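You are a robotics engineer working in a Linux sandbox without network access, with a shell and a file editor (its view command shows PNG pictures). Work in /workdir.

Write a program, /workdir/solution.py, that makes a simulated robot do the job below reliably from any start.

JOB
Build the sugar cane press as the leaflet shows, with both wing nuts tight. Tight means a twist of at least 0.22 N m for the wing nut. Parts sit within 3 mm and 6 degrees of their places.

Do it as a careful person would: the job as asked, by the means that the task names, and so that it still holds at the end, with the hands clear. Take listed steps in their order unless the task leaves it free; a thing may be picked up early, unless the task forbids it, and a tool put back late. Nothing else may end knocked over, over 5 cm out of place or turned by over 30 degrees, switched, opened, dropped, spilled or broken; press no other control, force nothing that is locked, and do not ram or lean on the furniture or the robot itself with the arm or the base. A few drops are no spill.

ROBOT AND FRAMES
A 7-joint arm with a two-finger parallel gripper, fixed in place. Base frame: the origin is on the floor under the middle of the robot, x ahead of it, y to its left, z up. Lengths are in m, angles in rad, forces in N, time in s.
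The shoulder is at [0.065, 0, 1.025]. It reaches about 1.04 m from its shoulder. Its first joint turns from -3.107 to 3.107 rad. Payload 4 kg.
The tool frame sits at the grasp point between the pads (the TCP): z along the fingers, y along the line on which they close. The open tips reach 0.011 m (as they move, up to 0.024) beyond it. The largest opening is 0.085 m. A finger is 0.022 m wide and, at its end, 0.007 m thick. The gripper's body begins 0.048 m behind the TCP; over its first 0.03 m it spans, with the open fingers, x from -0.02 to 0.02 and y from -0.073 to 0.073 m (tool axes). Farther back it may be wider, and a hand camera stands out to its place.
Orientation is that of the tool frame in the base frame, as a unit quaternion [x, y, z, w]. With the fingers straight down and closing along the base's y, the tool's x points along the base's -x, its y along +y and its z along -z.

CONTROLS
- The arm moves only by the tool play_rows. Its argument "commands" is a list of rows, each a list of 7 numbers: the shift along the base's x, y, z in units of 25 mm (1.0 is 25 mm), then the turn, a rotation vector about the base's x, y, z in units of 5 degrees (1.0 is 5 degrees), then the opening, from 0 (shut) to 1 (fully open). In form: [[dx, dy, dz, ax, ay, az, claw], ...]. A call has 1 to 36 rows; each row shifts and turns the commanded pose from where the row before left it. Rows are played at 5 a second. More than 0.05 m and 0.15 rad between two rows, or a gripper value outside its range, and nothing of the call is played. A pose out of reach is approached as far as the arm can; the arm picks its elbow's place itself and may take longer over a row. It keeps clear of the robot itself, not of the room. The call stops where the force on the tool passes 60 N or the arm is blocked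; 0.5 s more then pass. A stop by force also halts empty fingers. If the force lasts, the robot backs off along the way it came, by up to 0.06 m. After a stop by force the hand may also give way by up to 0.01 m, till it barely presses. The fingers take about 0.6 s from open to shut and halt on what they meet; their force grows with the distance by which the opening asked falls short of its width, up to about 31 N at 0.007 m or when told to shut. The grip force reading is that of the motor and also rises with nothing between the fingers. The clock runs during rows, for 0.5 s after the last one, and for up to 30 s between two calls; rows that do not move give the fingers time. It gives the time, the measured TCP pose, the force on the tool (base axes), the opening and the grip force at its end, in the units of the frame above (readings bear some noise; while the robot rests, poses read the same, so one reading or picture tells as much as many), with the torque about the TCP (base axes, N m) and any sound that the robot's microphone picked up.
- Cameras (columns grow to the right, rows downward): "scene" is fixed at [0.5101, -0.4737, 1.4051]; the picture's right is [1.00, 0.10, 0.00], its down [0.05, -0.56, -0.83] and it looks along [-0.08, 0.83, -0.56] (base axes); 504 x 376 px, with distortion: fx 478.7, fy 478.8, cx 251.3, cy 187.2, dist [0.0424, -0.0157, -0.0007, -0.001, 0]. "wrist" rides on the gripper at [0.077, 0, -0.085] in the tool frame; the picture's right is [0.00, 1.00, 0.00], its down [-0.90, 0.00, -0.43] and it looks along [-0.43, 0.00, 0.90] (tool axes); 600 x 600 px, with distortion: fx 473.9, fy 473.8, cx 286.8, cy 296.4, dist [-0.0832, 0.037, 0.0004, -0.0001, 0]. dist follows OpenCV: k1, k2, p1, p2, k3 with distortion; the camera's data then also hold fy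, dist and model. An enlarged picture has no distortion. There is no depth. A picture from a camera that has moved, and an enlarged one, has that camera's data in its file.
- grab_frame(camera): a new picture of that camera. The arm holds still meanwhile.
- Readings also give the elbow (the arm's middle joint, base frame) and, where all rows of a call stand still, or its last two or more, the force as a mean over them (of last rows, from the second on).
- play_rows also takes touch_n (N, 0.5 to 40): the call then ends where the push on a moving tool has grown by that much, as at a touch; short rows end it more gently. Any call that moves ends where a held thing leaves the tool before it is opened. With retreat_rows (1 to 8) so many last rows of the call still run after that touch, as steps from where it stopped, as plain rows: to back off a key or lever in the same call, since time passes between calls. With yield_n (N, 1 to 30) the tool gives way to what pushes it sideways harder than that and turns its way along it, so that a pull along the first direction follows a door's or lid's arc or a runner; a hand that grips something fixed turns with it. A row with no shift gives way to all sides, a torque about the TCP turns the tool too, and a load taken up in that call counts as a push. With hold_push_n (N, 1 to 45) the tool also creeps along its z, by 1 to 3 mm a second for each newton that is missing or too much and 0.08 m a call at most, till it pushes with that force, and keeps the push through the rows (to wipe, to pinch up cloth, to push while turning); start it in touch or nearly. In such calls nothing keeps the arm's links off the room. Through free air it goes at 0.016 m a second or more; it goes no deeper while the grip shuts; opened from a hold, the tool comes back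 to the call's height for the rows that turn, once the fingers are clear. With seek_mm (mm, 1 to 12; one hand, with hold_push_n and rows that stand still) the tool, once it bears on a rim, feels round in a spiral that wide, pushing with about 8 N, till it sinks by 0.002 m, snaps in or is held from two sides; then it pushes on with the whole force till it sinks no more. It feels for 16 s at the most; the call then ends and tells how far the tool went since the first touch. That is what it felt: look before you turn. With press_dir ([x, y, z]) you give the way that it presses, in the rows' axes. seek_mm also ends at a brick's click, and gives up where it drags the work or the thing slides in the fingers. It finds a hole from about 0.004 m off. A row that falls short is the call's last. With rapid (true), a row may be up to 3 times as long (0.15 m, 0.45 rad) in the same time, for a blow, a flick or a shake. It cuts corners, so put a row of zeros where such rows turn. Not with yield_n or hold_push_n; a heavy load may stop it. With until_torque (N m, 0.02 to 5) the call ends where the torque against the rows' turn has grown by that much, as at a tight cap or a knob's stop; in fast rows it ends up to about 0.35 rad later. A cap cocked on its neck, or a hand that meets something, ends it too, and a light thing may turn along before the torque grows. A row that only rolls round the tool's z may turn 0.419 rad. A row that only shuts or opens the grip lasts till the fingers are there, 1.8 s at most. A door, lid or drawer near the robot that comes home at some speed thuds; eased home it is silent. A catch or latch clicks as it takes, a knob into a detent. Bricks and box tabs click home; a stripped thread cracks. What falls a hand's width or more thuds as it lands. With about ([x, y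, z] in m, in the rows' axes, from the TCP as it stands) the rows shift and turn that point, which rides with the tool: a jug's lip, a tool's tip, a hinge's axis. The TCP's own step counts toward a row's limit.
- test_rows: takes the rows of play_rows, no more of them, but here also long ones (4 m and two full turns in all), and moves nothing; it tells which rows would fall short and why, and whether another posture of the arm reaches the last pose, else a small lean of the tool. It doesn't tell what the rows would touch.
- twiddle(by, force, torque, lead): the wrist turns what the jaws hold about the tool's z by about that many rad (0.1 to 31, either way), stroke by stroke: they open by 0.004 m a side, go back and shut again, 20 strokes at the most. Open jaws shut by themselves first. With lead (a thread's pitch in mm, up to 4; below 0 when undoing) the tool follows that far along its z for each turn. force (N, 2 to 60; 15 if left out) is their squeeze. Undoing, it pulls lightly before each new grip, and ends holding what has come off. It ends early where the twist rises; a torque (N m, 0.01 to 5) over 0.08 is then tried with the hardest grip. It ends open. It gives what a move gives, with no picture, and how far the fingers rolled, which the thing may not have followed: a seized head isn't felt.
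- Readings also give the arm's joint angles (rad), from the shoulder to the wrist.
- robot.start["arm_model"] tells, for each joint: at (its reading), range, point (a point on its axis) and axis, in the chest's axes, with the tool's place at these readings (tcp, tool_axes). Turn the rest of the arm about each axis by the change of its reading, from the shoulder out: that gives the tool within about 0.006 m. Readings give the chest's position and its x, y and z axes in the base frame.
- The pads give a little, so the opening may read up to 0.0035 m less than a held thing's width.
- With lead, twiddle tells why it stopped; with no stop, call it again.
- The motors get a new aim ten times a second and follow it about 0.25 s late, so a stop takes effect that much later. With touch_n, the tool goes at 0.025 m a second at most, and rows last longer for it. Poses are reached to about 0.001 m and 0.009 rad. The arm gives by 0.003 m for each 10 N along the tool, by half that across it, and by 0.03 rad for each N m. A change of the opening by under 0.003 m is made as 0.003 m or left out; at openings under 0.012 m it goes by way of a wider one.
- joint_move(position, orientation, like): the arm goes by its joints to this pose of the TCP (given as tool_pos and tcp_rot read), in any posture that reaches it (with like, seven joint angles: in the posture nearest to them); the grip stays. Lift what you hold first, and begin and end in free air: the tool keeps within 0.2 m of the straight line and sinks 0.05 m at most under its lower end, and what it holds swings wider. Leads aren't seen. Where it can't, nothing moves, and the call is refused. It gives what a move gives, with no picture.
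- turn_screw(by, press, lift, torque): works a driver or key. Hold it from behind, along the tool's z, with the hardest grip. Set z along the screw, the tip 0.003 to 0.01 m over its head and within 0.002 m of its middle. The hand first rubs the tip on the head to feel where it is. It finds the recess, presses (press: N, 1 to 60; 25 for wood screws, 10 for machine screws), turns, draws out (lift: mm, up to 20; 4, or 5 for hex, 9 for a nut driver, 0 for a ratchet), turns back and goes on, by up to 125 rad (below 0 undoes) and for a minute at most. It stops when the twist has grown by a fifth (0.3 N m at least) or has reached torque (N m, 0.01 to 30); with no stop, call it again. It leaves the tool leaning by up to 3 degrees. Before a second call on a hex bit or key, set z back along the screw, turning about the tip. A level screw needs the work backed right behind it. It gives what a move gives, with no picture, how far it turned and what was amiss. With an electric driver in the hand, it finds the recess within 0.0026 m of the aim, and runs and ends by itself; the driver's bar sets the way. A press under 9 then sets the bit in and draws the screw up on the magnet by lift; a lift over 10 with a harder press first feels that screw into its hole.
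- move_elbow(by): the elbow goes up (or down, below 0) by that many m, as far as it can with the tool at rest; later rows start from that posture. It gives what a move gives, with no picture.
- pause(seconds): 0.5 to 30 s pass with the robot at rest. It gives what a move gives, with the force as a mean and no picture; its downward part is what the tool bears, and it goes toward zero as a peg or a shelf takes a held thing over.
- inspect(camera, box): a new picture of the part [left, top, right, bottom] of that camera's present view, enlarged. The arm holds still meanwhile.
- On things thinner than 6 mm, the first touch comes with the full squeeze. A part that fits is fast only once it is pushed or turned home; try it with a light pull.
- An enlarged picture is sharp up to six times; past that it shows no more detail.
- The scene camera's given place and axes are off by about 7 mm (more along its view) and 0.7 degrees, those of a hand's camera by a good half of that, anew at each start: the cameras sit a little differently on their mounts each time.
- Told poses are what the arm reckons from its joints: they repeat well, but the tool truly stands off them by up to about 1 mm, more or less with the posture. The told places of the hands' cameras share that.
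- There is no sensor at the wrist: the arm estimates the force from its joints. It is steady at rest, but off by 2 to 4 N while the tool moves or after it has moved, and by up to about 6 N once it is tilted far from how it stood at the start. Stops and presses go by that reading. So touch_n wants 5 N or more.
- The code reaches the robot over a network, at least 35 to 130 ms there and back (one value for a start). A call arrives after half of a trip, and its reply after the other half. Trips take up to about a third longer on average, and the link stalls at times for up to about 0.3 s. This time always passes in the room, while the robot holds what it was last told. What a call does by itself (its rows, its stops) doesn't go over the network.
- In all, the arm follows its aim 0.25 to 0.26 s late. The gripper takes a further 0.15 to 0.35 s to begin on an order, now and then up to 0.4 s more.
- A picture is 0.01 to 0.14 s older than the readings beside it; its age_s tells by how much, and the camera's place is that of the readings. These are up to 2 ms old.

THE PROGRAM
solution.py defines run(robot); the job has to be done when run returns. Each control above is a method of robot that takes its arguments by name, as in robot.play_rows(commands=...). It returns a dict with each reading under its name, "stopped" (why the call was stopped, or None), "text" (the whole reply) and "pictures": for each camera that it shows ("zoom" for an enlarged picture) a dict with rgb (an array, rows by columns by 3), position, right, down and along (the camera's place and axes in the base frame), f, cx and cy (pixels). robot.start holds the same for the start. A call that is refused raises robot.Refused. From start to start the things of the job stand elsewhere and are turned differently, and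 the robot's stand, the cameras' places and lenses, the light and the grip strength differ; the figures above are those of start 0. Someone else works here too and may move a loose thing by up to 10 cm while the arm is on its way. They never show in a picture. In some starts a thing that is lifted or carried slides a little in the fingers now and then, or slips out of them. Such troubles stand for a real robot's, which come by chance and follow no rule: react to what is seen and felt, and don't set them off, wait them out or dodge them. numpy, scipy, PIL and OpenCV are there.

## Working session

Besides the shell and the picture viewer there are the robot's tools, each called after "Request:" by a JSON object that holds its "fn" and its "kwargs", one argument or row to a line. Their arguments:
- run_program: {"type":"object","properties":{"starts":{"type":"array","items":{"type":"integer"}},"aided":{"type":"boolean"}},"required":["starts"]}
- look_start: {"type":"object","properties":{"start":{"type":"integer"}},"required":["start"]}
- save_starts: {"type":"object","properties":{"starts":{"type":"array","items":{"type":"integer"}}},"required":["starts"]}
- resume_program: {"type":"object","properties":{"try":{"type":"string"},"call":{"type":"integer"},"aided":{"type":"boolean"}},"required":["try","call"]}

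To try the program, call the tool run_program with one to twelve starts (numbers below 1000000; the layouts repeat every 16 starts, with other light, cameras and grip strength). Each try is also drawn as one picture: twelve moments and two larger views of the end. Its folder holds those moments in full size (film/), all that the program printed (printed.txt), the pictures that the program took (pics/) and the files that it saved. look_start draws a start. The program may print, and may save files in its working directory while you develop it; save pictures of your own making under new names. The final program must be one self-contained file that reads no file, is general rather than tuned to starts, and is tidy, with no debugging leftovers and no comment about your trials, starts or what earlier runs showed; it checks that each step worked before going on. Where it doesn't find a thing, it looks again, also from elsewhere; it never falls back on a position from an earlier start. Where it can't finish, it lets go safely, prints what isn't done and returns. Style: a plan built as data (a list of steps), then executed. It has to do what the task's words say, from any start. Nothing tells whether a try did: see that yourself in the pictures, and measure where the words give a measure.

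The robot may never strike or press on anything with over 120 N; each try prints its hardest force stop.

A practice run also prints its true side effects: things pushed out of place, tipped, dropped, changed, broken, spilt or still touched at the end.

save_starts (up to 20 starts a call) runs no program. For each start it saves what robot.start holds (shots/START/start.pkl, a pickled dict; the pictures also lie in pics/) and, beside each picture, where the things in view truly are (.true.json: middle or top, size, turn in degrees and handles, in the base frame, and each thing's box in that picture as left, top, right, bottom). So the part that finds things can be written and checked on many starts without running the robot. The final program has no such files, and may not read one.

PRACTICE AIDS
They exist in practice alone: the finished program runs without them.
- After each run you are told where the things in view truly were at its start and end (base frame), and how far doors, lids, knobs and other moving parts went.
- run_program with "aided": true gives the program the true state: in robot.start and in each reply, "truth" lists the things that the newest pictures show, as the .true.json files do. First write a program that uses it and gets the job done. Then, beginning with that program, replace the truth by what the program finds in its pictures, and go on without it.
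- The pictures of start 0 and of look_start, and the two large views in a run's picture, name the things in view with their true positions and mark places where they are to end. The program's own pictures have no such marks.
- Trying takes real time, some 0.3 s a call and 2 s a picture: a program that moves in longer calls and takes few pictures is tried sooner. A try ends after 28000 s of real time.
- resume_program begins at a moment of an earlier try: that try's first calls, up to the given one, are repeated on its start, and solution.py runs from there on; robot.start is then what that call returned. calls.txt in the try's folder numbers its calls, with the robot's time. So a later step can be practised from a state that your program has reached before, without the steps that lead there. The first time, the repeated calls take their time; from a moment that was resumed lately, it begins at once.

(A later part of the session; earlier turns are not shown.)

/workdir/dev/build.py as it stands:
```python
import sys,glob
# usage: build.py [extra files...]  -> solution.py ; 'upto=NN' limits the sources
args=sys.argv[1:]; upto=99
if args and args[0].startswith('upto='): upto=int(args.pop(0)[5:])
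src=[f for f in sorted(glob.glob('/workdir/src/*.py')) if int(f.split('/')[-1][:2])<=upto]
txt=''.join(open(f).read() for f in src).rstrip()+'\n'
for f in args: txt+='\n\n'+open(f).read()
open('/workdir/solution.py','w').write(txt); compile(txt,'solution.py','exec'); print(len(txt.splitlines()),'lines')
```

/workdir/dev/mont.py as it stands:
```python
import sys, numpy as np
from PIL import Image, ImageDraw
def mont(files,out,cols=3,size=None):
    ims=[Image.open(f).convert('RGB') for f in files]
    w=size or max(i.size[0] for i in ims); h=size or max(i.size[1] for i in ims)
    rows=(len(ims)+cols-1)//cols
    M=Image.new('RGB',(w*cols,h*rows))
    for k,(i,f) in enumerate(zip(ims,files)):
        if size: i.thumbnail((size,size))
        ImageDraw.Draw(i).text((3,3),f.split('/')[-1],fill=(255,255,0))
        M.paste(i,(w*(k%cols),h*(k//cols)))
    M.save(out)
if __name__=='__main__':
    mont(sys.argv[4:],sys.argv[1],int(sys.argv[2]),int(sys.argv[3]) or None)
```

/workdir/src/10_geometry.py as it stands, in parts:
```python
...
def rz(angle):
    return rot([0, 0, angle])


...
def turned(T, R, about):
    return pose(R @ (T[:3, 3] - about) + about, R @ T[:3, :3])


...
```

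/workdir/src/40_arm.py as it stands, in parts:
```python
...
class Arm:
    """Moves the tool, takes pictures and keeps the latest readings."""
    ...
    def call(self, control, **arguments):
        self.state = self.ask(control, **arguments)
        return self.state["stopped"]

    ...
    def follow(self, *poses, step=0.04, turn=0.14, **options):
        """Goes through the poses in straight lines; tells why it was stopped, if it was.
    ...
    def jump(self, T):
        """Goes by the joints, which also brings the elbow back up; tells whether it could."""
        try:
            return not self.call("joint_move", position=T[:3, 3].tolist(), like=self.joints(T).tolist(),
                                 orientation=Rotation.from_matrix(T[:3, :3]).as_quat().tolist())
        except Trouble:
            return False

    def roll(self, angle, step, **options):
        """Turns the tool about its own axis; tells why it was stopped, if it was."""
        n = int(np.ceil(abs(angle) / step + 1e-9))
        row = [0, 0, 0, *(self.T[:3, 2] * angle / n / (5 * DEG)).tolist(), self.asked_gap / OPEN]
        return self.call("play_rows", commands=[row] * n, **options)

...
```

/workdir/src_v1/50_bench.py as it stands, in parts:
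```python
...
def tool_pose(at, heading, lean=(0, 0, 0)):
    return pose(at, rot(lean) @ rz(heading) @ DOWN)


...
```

```bash
cd /workdir && cut -c1-230 runs/039_start0/printed.txt
```

```text
az 65 h 1.0 jump True [ 1.15  0.75  0.04  0.89 -0.02  1.5  -3.05]
  r 0.48 q [1.2  0.45 0.1  1.44] d 0.180 err 0.001 []
  r 0.45 q [1.2  0.37 0.1  1.54] d 0.160 err 0.001 []
  r 0.42 q [1.2  0.31 0.1  1.64] d 0.146 err 0.000 []
  r 0.39 q [1.2  0.24 0.09 1.74] d 0.137 err 0.000 []
  r 0.36 q [1.21 0.18 0.09 1.82] d 0.135 err 0.001 []
  r 0.33 q [1.2  0.1  0.08 1.91] d 0.141 err 0.001 []
  r 0.30 q [1.2  0.04 0.08 1.98] d 0.151 err 0.001 []
az 65 h 1.1 jump True [ 1.15  0.78  0.06  0.51 -0.04  1.85 -3.05]
  r 0.48 q [1.16 0.41 0.05 1.17] d 0.172 err 0.001 []
  r 0.45 q [1.17 0.33 0.05 1.29] d 0.153 err 0.001 []
  r 0.42 q [1.17 0.25 0.05 1.39] d 0.142 err 0.000 []
  r 0.39 q [1.17 0.18 0.04 1.48] d 0.138 err 0.001 []
  r 0.36 q [1.16 0.11 0.04 1.56] d 0.142 err 0.000 []
  r 0.33 q [1.16 0.04 0.03 1.65] d 0.152 err 0.001 []
  r 0.30 q [ 0.82 -0.02 -0.3   1.71] d 0.167 err 0.001 []
az 78 h 1.0 jump True [ 1.39  0.75  0.07  0.9  -0.05  1.5  -3.04]
  r 0.48 q [1.43 0.44 0.1  1.44] d 0.155 err 0.001 []
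  r 0.45 q [1.43 0.37 0.1  1.55] d 0.137 err 0.000 []
  r 0.42 q [1.44 0.31 0.1  1.64] d 0.126 err 0.001 []
  r 0.39 q [1.44 0.24 0.1  1.73] d 0.120 err 0.001 []
  r 0.36 q [1.44 0.17 0.1  1.83] d 0.123 err 0.000 []
  r 0.33 q [1.44 0.1  0.09 1.91] d 0.133 err 0.001 []
  r 0.30 q [1.44 0.04 0.08 1.97] d 0.148 err 0.001 []
az 78 h 1.1 jump True [ 1.38  0.78  0.08  0.51 -0.06  1.85 -3.05]
  r 0.48 q [1.41 0.41 0.07 1.17] d 0.148 err 0.001 []
  r 0.45 q [1.4  0.33 0.07 1.29] d 0.131 err 0.001 []
  r 0.42 q [1.4  0.25 0.07 1.39] d 0.123 err 0.000 []
  r 0.39 q [1.41 0.18 0.06 1.48] d 0.123 err 0.001 []
  r 0.36 q [1.41 0.11 0.05 1.57] d 0.132 err 0.001 []
  r 0.33 q [1.4  0.04 0.05 1.64] d 0.148 err 0.001 []
  r 0.30 q [ 1.39 -0.03  0.04  1.72] d 0.170 err 0.000 []
az 90 h 1.0 jump True [ 1.59  0.75  0.07  0.9  -0.04  1.5  -3.04]
  r 0.48 q [1.64 0.45 0.11 1.43] d 0.135 err 0.001 []
  r 0.45 q [1.64 0.37 0.1  1.55] d 0.120 err 0.001 []
  r 0.42 q [1.64 0.3  0.1  1.65] d 0.109 err 0.000 []
  r 0.39 q [1.64 0.27 0.1  1.69] d 0.107 err 0.015 ["out of reach, approached as far as the arm can: row 2 (row 2: the arm would meet the robot's body; short by 0.005 m and 0.0 rad)"]
  r 0.36 q [1.64 0.28 0.1  1.68] d 0.108 err 0.046 ["out of reach, approached as far as the arm can: row 1 (row 1: the arm would meet the robot's body; short by 0.011 m and 0.0 rad)"]
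  r 0.33 q [1.64 0.28 0.1  1.68] d 0.108 err 0.076 ["out of reach, approached as far as the arm can: row 1 (row 1: the arm would meet the robot's body; short by 0.013 m and 0.0 rad)"]
  r 0.30 q [1.64 0.28 0.1  1.68] d 0.108 err 0.106 ["out of reach, approached as far as the arm can: row 1 (row 1: the arm would meet the robot's body; short by 0.013 m and 0.0 rad)"]
az 90 h 1.1 jump True [ 1.58  0.79  0.05  0.5  -0.03  1.85 -3.05]
  r 0.48 q [1.59 0.41 0.04 1.17] d 0.132 err 0.001 []
  r 0.45 q [1.59 0.33 0.04 1.28] d 0.116 err 0.000 []
  r 0.42 q [1.59 0.26 0.03 1.39] d 0.110 err 0.000 []
  r 0.39 q [1.59 0.24 0.03 1.41] d 0.110 err 0.022 ["out of reach, approached as far as the arm can: row 1 (row 1: the arm would meet the robot's body; short by 0.007 m and 0.0 rad)"]
  r 0.36 q [1.59 0.24 0.03 1.41] d 0.110 err 0.052 ["out of reach, approached as far as the arm can: row 1 (row 1: the arm would meet the robot's body; short by 0.013 m and 0.0 rad)"]
  r 0.33 q [1.59 0.24 0.03 1.41] d 0.110 err 0.082 ["out of reach, approached as far as the arm can: row 1 (row 1: the arm would meet the robot's body; short by 0.014 m and 0.0 rad)"]
  r 0.30 q [1.59 0.24 0.03 1.41] d 0.110 err 0.112 ["out of reach, approached as far as the arm can: row 1 (row 1: the arm would meet the robot's body; short by 0.014 m and 0.0 rad)"]
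az 100 h 1.0 jump True [ 1.77  0.75  0.06  0.9  -0.04  1.5  -3.04]
  r 0.54 q [1.76 0.6  0.02 1.16] d 0.160 err 0.008 ["out of reach, approached as far as the arm can: row 2 (row 2: the arm would meet the robot's body; short by 0.007 m and 0.0 rad)"]
  r 0.51 q [1.76 0.61 0.03 1.16] d 0.160 err 0.038 ["out of reach, approached as far as the arm can: row 1 (row 1: the arm would meet the robot's body; short by 0.013 m and 0.0 rad)"]
  r 0.48 q [1.76 0.61 0.03 1.16] d 0.160 err 0.068 ["out of reach, approached as far as the arm can: row 1 (row 1: the arm would meet the robot's body; short by 0.013 m and 0.0 rad)"]
  r 0.45 q [1.76 0.61 0.03 1.16] d 0.160 err 0.098 ["out of reach, approached as far as the arm can: row 1 (row 1: the arm would meet the robot's body; short by 0.014 m and 0.0 rad)"]
  r 0.42 q [1.76 0.61 0.03 1.16] d 0.160 err 0.128 ["out of reach, approached as far as the arm can: row 1 (row 1: the arm would meet the robot's body; short by 0.014 m and 0.0 rad)"]
  r 0.39 q [1.76 0.61 0.03 1.16] d 0.160 err 0.158 ["out of reach, approached as far as the arm can: row 1 (row 1: the arm would meet the robot's body; short by 0.014 m and 0.0 rad)"]
  r 0.36 q [1.76 0.61 0.03 1.16] d 0.160 err 0.188 ["out of reach, approached as far as the arm can: row 1 (row 1: the arm would meet the robot's body; short by 0.014 m and 0.0 rad)"]
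  r 0.33 q [1.76 0.61 0.03 1.16] d 0.160 err 0.218 ["out of reach, approached as far as the arm can: row 1 (row 1: the arm would meet the robot's body; short by 0.015 m and 0.0 rad)"]
  r 0.30 q [1.76 0.61 0.03 1.16] d 0.160 err 0.248 ["out of reach, approached as far as the arm can: row 1 (row 1: the arm would meet the robot's body; short by 0.015 m and 0.0 rad)"]
az 100 h 1.1 jump True [ 1.76  0.78  0.06  0.51 -0.04  1.85 -3.05]
  r 0.54 q [1.76 0.61 0.05 0.83] d 0.161 err 0.014 ["out of reach, approached as far as the arm can: row 2 (row 2: the arm would meet the robot's body; short by 0.004 m and 0.0 rad)"]
  r 0.51 q [1.76 0.61 0.05 0.83] d 0.161 err 0.044 ["out of reach, approached as far as the arm can: row 1 (row 1: the arm would meet the robot's body; short by 0.015 m and 0.0 rad)"]
  r 0.48 q [1.76 0.61 0.05 0.83] d 0.161 err 0.074 ["out of reach, approached as far as the arm can: row 1 (row 1: the arm would meet the robot's body; short by 0.015 m and 0.0 rad)"]
  r 0.45 q [1.76 0.61 0.05 0.83] d 0.161 err 0.104 ["out of reach, approached as far as the arm can: row 1 (row 1: the arm would meet the robot's body; short by 0.015 m and 0.0 rad)"]
  r 0.42 q [1.76 0.61 0.05 0.83] d 0.161 err 0.134 ["out of reach, approached as far as the arm can: row 1 (row 1: the arm would meet the robot's body; short by 0.015 m and 0.0 rad)"]
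  r 0.39 q [1.76 0.61 0.05 0.83] d 0.161 err 0.164 ["out of reach, approached as far as the arm can: row 1 (row 1: the arm would meet the robot's body; short by 0.015 m and 0.0 rad)"]
  r 0.36 q [1.76 0.61 0.05 0.83] d 0.161 err 0.194 ["out of reach, approached as far as the arm can: row 1 (row 1: the arm would meet the robot's body; short by 0.015 m and 0.0 rad)"]
  r 0.33 q [1.76 0.61 0.05 0.83] d 0.161 err 0.224 ["out of reach, approached as far as the arm can: row 1 (row 1: the arm would meet the robot's body; short by 0.015 m and 0.0 rad)"]
  r 0.30 q [1.76 0.61 0.05 0.83] d 0.161 err 0.254 ["out of reach, approached as far as the arm can: row 1 (row 1: the arm would meet the robot's body; short by 0.015 m and 0.0 rad)"]
az 110 h 1.0 jump True [ 1.94  0.75  0.06  0.9  -0.04  1.5  -3.05]
  r 0.57 q [1.94 0.72 0.06 0.95] d 0.179 err 0.021 ["out of reach, approached as far as the arm can: row 1 (row 1: the arm would meet the robot's body; short by 0.007 m and 0.0 rad)"]
  r 0.54 q [1.94 0.72 0.06 0.95] d 0.179 err 0.051 ["out of reach, approached as far as the arm can: row 1 (row 1: the arm would meet the robot's body; short by 0.012 m and 0.0 rad)"]
  r 0.51 q [1.94 0.72 0.06 0.95] d 0.179 err 0.081 ["out of reach, approached as far as the arm can: row 1 (row 1: the arm would meet the robot's body; short by 0.013 m and 0.0 rad)"]
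  r 0.48 q [1.94 0.72 0.06 0.95] d 0.179 err 0.111 ["out of reach, approached as far as the arm can: row 1 (row 1: the arm would meet the robot's body; short by 0.014 m and 0.0 rad)"]
  r 0.45 q [1.94 0.72 0.06 0.95] d 0.179 err 0.141 ["out of reach, approached as far as the arm can: row 1 (row 1: the arm would meet the robot's body; short by 0.014 m and 0.0 rad)"]
  r 0.42 q [1.94 0.72 0.06 0.95] d 0.179 err 0.171 ["out of reach, approached as far as the arm can: row 1 (row 1: the arm would meet the robot's body; short by 0.014 m and 0.0 rad)"]
  r 0.39 q [1.94 0.72 0.06 0.95] d 0.179 err 0.201 ["out of reach, approached as far as the arm can: row 1 (row 1: the arm would meet the robot's body; short by 0.014 m and 0.0 rad)"]
  r 0.36 q [1.94 0.72 0.06 0.95] d 0.179 err 0.231 ["out of reach, approached as far as the arm can: row 1 (row 1: the arm would meet the robot's body; short by 0.014 m and 0.0 rad)"]
  r 0.33 q [1.94 0.72 0.06 0.95] d 0.179 err 0.261 ["out of reach, approached as far as the arm can: row 1 (row 1: the arm would meet the robot's body; short by 0.014 m and 0.0 rad)"]
  r 0.30 q [1.94 0.72 0.06 0.95] d 0.179 err 0.291 ["out of reach, approached as far as the arm can: row 1 (row 1: the arm would meet the robot's body; short by 0.015 m and 0.0 rad)"]
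az 110 h 1.1 jump True [ 1.94  0.78  0.08  0.51 -0.06  1.85 -3.04]
  r 0.57 q [1.94 0.71 0.08 0.64] d 0.178 err 0.014 ["out of reach, approached as far as the arm can: row 2 (row 2: the arm would meet the robot's body; short by 0.014 m and 0.0 rad)"]
  r 0.54 q [1.94 0.72 0.08 0.64] d 0.178 err 0.044 ["out of reach, approached as far as the arm can: row 1 (row 1: the arm would meet the robot's body; short by 0.015 m and 0.0 rad)"]
  r 0.51 q [1.94 0.72 0.08 0.64] d 0.178 err 0.074 ["out of reach, approached as far as the arm can: row 1 (row 1: the arm would meet the robot's body; short by 0.015 m and 0.0 rad)"]
  r 0.48 q [1.94 0.72 0.08 0.64] d 0.178 err 0.104 ["out of reach, approached as far as the arm can: row 1 (row 1: the arm would meet the robot's body; short by 0.015 m and 0.0 rad)"]
  r 0.45 q [1.94 0.72 0.08 0.64] d 0.178 err 0.134 ["out of reach, approached as far as the arm can: row 1 (row 1: the arm would meet the robot's body; short by 0.015 m and 0.0 rad)"]
  r 0.42 q [1.94 0.72 0.08 0.64] d 0.178 err 0.164 ["out of reach, approached as far as the arm can: row 1 (row 1: the arm would meet the robot's body; short by 0.015 m and 0.0 rad)"]
  r 0.39 q [1.94 0.72 0.08 0.64] d 0.178 err 0.194 ["out of reach, approached as far as the arm can: row 1 (row 1: the arm would meet the robot's body; short by 0.015 m and 0.0 rad)"]
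  r 0.36 q [1.94 0.72 0.08 0.64] d 0.178 err 0.224 ["out of reach, approached as far as the arm can: row 1 (row 1: the arm would meet the robot's body; short by 0.015 m and 0.0 rad)"]
  r 0.33 q [1.94 0.72 0.08 0.64] d 0.178 err 0.254 ["out of reach, approached as far as the arm can: row 1 (row 1: the arm would meet the robot's body; short by 0.015 m and 0.0 rad)"]
  r 0.30 q [1.94 0.72 0.08 0.64] d 0.178 err 0.284 ["out of reach, approached as far as the arm can: row 1 (row 1: the arm would meet the robot's body; short by 0.015 m and 0.0 rad)"]
```

```bash
cd /workdir && cat > dev/t7.py <<'E'
def run(robot):
    arm=Arm(robot); np.set_printoptions(precision=2)
    for r,h in ((0.4,1.0),(0.55,0.95),(0.68,0.92)):
        T=tool_pose([0.065+r*0.8,r*0.6,h],2.5); arm.jump(T); print('start',arm.q)
        for turn in (-3,3,-1.5):
            arm.follow(*[turned(arm.T,rz(turn*k/3),arm.T[:3,3]) for k in (1,2,3)]); print(' rolled',turn,arm.q)
            T=arm.T; t=arm.state['time_s']; arm.call('move_elbow',by=0.1)
            print('  elbow',arm.q,(arm.T-T)[:3,3]*1000,round(arm.state['time_s']-t,1),arm.state['text'].splitlines()[0])
        arm.roll(1.5,0.4); print(' pure roll',arm.q)
        arm.roll(-1.5,0.4); print(' pure roll',arm.q)
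E
python3 dev/build.py dev/t7.py
```

```text
1898 lines
```

Request:
{"fn": "run_program", "kwargs": {
  "starts": [0]
}}

```text
start 0: the program ran to its end; ended at 90 s after 27 calls; force stops 0; side effects: none; picture: runs/040_start0/film.png
truly, at the start (base frame, m): red press base middle [0.524, 0.402, 0.817], turned 48.0 degrees; brass bush middle [0.332, 0.282, 0.762], turned 78.0 degrees; brass bush middle [0.189, 0.421, 0.762], turned -93.0 degrees; fluted roller middle [0.42, 0.485, 0.816], turned -53.0 degrees; iron gear middle [0.622, 0.109, 0.758], turned -36.0 degrees; brass bush middle [0.133, 0.46, 0.753], turned -37.0 degrees; brass bush middle [0.348, 0.458, 0.762], turned 68.0 degrees; fluted roller middle [0.144, 0.701, 0.816], turned 113.0 degrees; iron gear middle [0.479, 0.148, 0.758], turned -176.0 degrees; brass bush middle [0.344, 0.689, 0.762], turned -135.0 degrees; brass bush middle [0.325, 0.638, 0.762], turned -142.0 degrees; fluted roller middle [0.254, 0.696, 0.816], turned -87.0 degrees; iron gear middle [0.557, 0.222, 0.758], turned 59.0 degrees; red top plate middle [0.718, 0.293, 0.766], turned -45.0 degrees; turning bar middle [0.364, 0.322, 0.787], turned -45.0 degrees; wing nut middle [0.535, 0.097, 0.76], turned 89.0 degrees
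truly, at the end (base frame, m): red press base middle [0.524, 0.402, 0.817], turned 48.0 degrees; brass bush middle [0.332, 0.282, 0.762], turned 78.0 degrees; brass bush middle [0.189, 0.421, 0.762], turned -93.0 degrees; fluted roller middle [0.42, 0.485, 0.816], turned -53.0 degrees; iron gear middle [0.622, 0.109, 0.758], turned -36.0 degrees; brass bush middle [0.133, 0.46, 0.753], turned -37.0 degrees; brass bush middle [0.348, 0.458, 0.762], turned 68.0 degrees; fluted roller middle [0.144, 0.701, 0.816], turned 113.0 degrees; iron gear middle [0.479, 0.148, 0.758], turned -176.0 degrees; brass bush middle [0.344, 0.689, 0.762], turned -135.0 degrees; brass bush middle [0.325, 0.638, 0.762], turned -142.0 degrees; fluted roller middle [0.254, 0.696, 0.816], turned -87.0 degrees; iron gear middle [0.557, 0.222, 0.758], turned 59.0 degrees; red top plate middle [0.718, 0.293, 0.766], turned -45.0 degrees; turning bar middle [0.364, 0.322, 0.787], turned -45.0 degrees; wing nut middle [0.535, 0.097, 0.76], turned 89.0 degrees
start [ 0.63  0.28 -0.01  1.69  0.    1.18 -1.28]
 rolled -3 [ 1.4   1.21  2.16  1.72 -1.07  2.05 -3.05]
  elbow [ 1.39  1.21  2.16  1.72 -1.07  2.05 -3.05] [-0.1 -0.4  0. ] 0.9 time_s: 15.6
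 rolled 3 [ 1.53  0.53  1.38  1.72 -0.54  1.34 -0.67]
  elbow [ 0.96  0.28  0.42  1.7  -0.12  1.19 -1.13] [ 0.4 -0.1  0.5] 2.6 time_s: 23.6
 rolled -1.5 [ 1.15  0.3   0.69  1.71 -0.21  1.2  -2.54]
  elbow [ 0.82  0.27  0.25  1.7  -0.07  1.18 -2.68] [ 0.2 -0.1  0.1] 1.7 time_s: 28.4
 pure roll [ 1.4   1.21  2.16  1.72 -1.07  2.05 -3.06]
 pure roll [ 1.46  0.44  1.19  1.72 -0.42  1.27 -2.29]
start [ 0.64  0.66 -0.    1.23  0.    1.25 -1.27]
 rolled -3 [ 1.19  1.33  2.01  1.29 -1.45  2.05 -3.06]
  elbow [ 1.19  1.33  2.01  1.29 -1.45  2.05 -3.06] [ 0.1 -0.3  0.2] 0.9 time_s: 43.3
 rolled 3 [ 1.21  0.93  1.31  1.27 -0.88  1.55 -0.26]
  elbow [ 0.81  0.66  0.32  1.25 -0.2   1.27 -0.72] [ 0.3 -0.3 -0.1] 2.7 time_s: 51.4
 rolled -1.5 [ 0.98  0.7   0.66  1.26 -0.43  1.31 -2.06]
  elbow [ 0.79  0.65  0.3   1.26 -0.2   1.26 -2.23] [-0.3  0.1  0.5] 1.6 time_s: 55.9
 pure roll [ 1.19  1.33  2.    1.28 -1.44  2.04 -3.05]
 pure roll [ 1.14  0.82  1.05  1.27 -0.69  1.42 -1.88]
start [ 0.64  1.07  0.01  0.49 -0.01  1.58 -1.27]
 rolled -3 [ 0.9   1.28  1.68  0.54 -1.5   1.87 -3.06]
  elbow [ 0.9   1.26  1.63  0.55 -1.46  1.86 -3.06] [-0.1 -0.1  0.3] 1.0 time_s: 70.7
 rolled 3 [ 0.88  1.25  1.55  0.51 -1.39  1.85 -0.08]
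  elbow [ 0.71  1.07  0.34  0.5  -0.3   1.6  -0.28] [0.  0.1 0.5] 3.3 time_s: 79.4
 rolled -1.5 [ 0.75  1.07  0.51  0.53 -0.45  1.59 -1.74]
  elbow [ 0.69  1.06  0.26  0.52 -0.23  1.57 -1.8 ] [-0.1 -0.2  0.2] 1.4 time_s: 83.7
 pure roll [ 0.89  1.27  1.63  0.54 -1.47  1.86 -3.06]
 pure roll [ 0.78  1.1   0.68  0.5  -0.6   1.64 -1.7 ]
```

```bash
cd /workdir && cut -c1-230 runs/040_start0/printed.txt | head -20
```

```text
start [ 0.63  0.28 -0.01  1.69  0.    1.18 -1.28]
 rolled -3 [ 1.4   1.21  2.16  1.72 -1.07  2.05 -3.05]
  elbow [ 1.39  1.21  2.16  1.72 -1.07  2.05 -3.05] [-0.1 -0.4  0. ] 0.9 time_s: 15.6
 rolled 3 [ 1.53  0.53  1.38  1.72 -0.54  1.34 -0.67]
  elbow [ 0.96  0.28  0.42  1.7  -0.12  1.19 -1.13] [ 0.4 -0.1  0.5] 2.6 time_s: 23.6
 rolled -1.5 [ 1.15  0.3   0.69  1.71 -0.21  1.2  -2.54]
  elbow [ 0.82  0.27  0.25  1.7  -0.07  1.18 -2.68] [ 0.2 -0.1  0.1] 1.7 time_s: 28.4
 pure roll [ 1.4   1.21  2.16  1.72 -1.07  2.05 -3.06]
 pure roll [ 1.46  0.44  1.19  1.72 -0.42  1.27 -2.29]
start [ 0.64  0.66 -0.    1.23  0.    1.25 -1.27]
 rolled -3 [ 1.19  1.33  2.01  1.29 -1.45  2.05 -3.06]
  elbow [ 1.19  1.33  2.01  1.29 -1.45  2.05 -3.06] [ 0.1 -0.3  0.2] 0.9 time_s: 43.3
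 rolled 3 [ 1.21  0.93  1.31  1.27 -0.88  1.55 -0.26]
  elbow [ 0.81  0.66  0.32  1.25 -0.2   1.27 -0.72] [ 0.3 -0.3 -0.1] 2.7 time_s: 51.4
 rolled -1.5 [ 0.98  0.7   0.66  1.26 -0.43  1.31 -2.06]
  elbow [ 0.79  0.65  0.3   1.26 -0.2   1.26 -2.23] [-0.3  0.1  0.5] 1.6 time_s: 55.9
 pure roll [ 1.19  1.33  2.    1.28 -1.44  2.04 -3.05]
 pure roll [ 1.14  0.82  1.05  1.27 -0.69  1.42 -1.88]
start [ 0.64  1.07  0.01  0.49 -0.01  1.58 -1.27]
 rolled -3 [ 0.9   1.28  1.68  0.54 -1.5   1.87 -3.06]
```

```bash
cd /workdir && awk '/== fit the right roller/,/== fit the top plate/' runs/037_start33/printed.txt | cut -c1-200; grep -h " study" runs/037_*/printed.txt | awk '{print $4,$6}' | sort | awk '{a[$1]=a[$1]" "$2} END{for(k in a) print k,a[k]}'; python3 dev/mont.py /tmp/m.png 4 400 $(ls runs/037_start33/v02[89]*.jpg runs/037_start33/v03[0-6]*.jpg | head -12)
```

```text
[246s c260] == fit the right roller
[257s c283]   study roller score 0.51 moved 1.2 tilt 90 [-155.3  -67.9   20.4] yaw 97.8 lean [-4.9 89.5]
[257s c283]   plan w9.6 play 6.0 lean 37 up 0 2.4s
[264s c285]    pick roller 0.53 shift [-1.3  1.7 -0. ] turn [ 1.8 -1.6 -0.3]
[267s c287]    guarded8 free left [-0.5  0.   0.1] F [ 1.2  1.5 -2. ]
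[271s c291]    load 0.55 gap 9.1 shift [ 2.1 -1.   6.1] turn [1.5 6.2 0.7]
[276s c293]    load 0.30 gap 9.1 shift [-0.2 -0.2 -0.8] turn [-0.3 -1.6  1.6]
[280s c295]    guarded6 free left [-0.4 -0.1 -0.4] F [-2.7 -1.  -1.4]
[282s c298]   put [-270.  -89.    0.] yaw 144.9 lean [-0.  0.]
[285s c304]   scan -roller[-270, -89, 64]t0m1.00 +roller[-276, -99, 25]t84m0.43
To fit the right roller: the roller is not where it was seen.
[285s c304] !! recover
[292s c310]    placed roller 0.15 fill 0.69 shown 0.89
[292s c310]    in place: None
[305s c321] survey {'bush': 3, 'bar': 1, 'gear': 3, 'plate': 1, 'nut': 2, 'roller': 1}
[316s c330]   study roller score 0.56 moved 4.8 tilt 90 [-237.8  -46.8   20.4] yaw -33.2 lean [ 72.5 -52.9]
[316s c330]   plan w41.0 play 6.0 lean 37 up 0 0.7s
[323s c332]    pick roller 0.43 shift [1.5 0.7 0. ] turn [-0.5 -1.8  0.4]
[326s c334]    guarded8 free left [-0.1 -0.2 -0.3] F [-1.8 -1.1  1.5]
[330s c338]    load 0.49 gap 41.6 shift [-0.1 -0.4 -0.4] turn [-0.1 -0.4  0.3]
[334s c340]    load 0.43 gap 41.6 shift [ 0.6 -0.2  0.2] turn [ 0.3 -0.2 -0.1]
[337s c342]    guarded6 free left [-0.4 -0.2  2.1] F [ 0.5  3.5 -3.7]
[341s c345]   put [-270.  -89.    0.] yaw -75.1 lean [-0.  0.]
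[347s c347]    call joint_move stop:  F [-0.8 -0.3  0.4] gap 85.1 q3 -0.05 
[351s c352]   study roller score 0.48 moved 0.6 tilt 0 [-269.6  -88.8    0. ] yaw 103.5 lean [0.1 0.2]
[351s c352]   plan w9.6 play 6.0 lean 0 up None 0.3s
[353s c354]    pick roller 0.56 shift [ 0.4  0.1 -0. ] turn [ 0.2 -0.2 -1.3]
[356s c356]    guarded8 free left [-0.4 -0.6 -0.2] F [-0.7  0.3  0.5]
[359s c360]    load 0.55 gap 9.1 shift [ 0.4 -0.5  0.1] turn [-0.5 -0.  -0.5]
[363s c362]    load 0.58 gap 9.1 shift [ 1.4  1.8 -2.6] turn [ 0.2 -0.7  2.1]
[363s c363]    track_base base 0.66 shift [ 1.  -0.6 -0. ] turn [ 0. -0.  0.]
[365s c364]    SHORT [-0.3 -1.1  1.7] [ 1.   0.7  0.4  1.1 -0.2  1.4  0.3]
[365s c365]    load 0.54 gap 9.1 shift [-0.  -0.4  0. ] turn [ 0.6 -0.1  0.4]
[365s c366]    track_base base 0.61 shift [-1.2  0.1 -0. ] turn [ 0. -0.  0.]
[371s c369]    guarded9 free left [1.1 1.  5.5] F [-1.5  0.5 -1.9]
[388s c370]    SEEK [ 0.1  0.6 -1. ]
[392s c371]    SHORT [-0.5 -0.6 -4. ] [ 1.   0.7  0.3  1.  -0.2  1.4  0.3]
[393s c373]    load 0.55 gap 9.1 shift [-0.1 -0.1 -0.3] turn [ 0.2 -0.3 -0.3]
[393s c374]    track_base base 0.62 shift [ 0.8  0.2 -0. ] turn [ 0.  -0.  -0.1]
[395s c376]    load 0.54 gap 9.1 shift [-0.1 -0.1 -0.2] turn [ 0.  -0.1 -0.2]
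[395s c377]    track_base base 0.61 shift [-0.6  0.   0. ] turn [ 0.  -0.   0.1]
[400s c379]    guarded9 free left [0.7 0.5 4.5] F [ 0.3  1.2 -0.7]
[403s c383]    placed roller 0.58 fill 1.00 shown 0.98
[403s c383]    in place: [ 1.  -0.6  0. ] yaw 1.4 lean [-0.2 -0.3]
[403s c383] == fit the top plate
nut  0.24 0.40 0.40 0.45 0.49 0.50 0.51 0.52 0.53 0.53 0.53 0.54 0.54 0.55 0.56 0.56 0.58 0.59 0.59 0.59 0.60 0.60 0.61 0.61
plate  0.71 0.72 0.76 0.76
gear  0.59 0.60 0.62 0.63 0.68 0.68 0.69 0.70 0.72 0.78 0.80 0.82 0.83
bush  0.43 0.47 0.47 0.48 0.49 0.53 0.54 0.54 0.58 0.59 0.63 0.63 0.64 0.64 0.65 0.66 0.66 0.66 0.68 0.68 0.68 0.68 0.69 0.69 0.69 0.69 0.70 0.70 0.71 0.71 0.71 0.72 0.73
roller  0.43 0.46 0.47 0.48 0.49 0.49 0.50 0.50 0.50 0.51 0.51 0.51 0.51 0.52 0.53 0.53 0.53 0.56
bar  0.59 0.60 0.64 0.67
```

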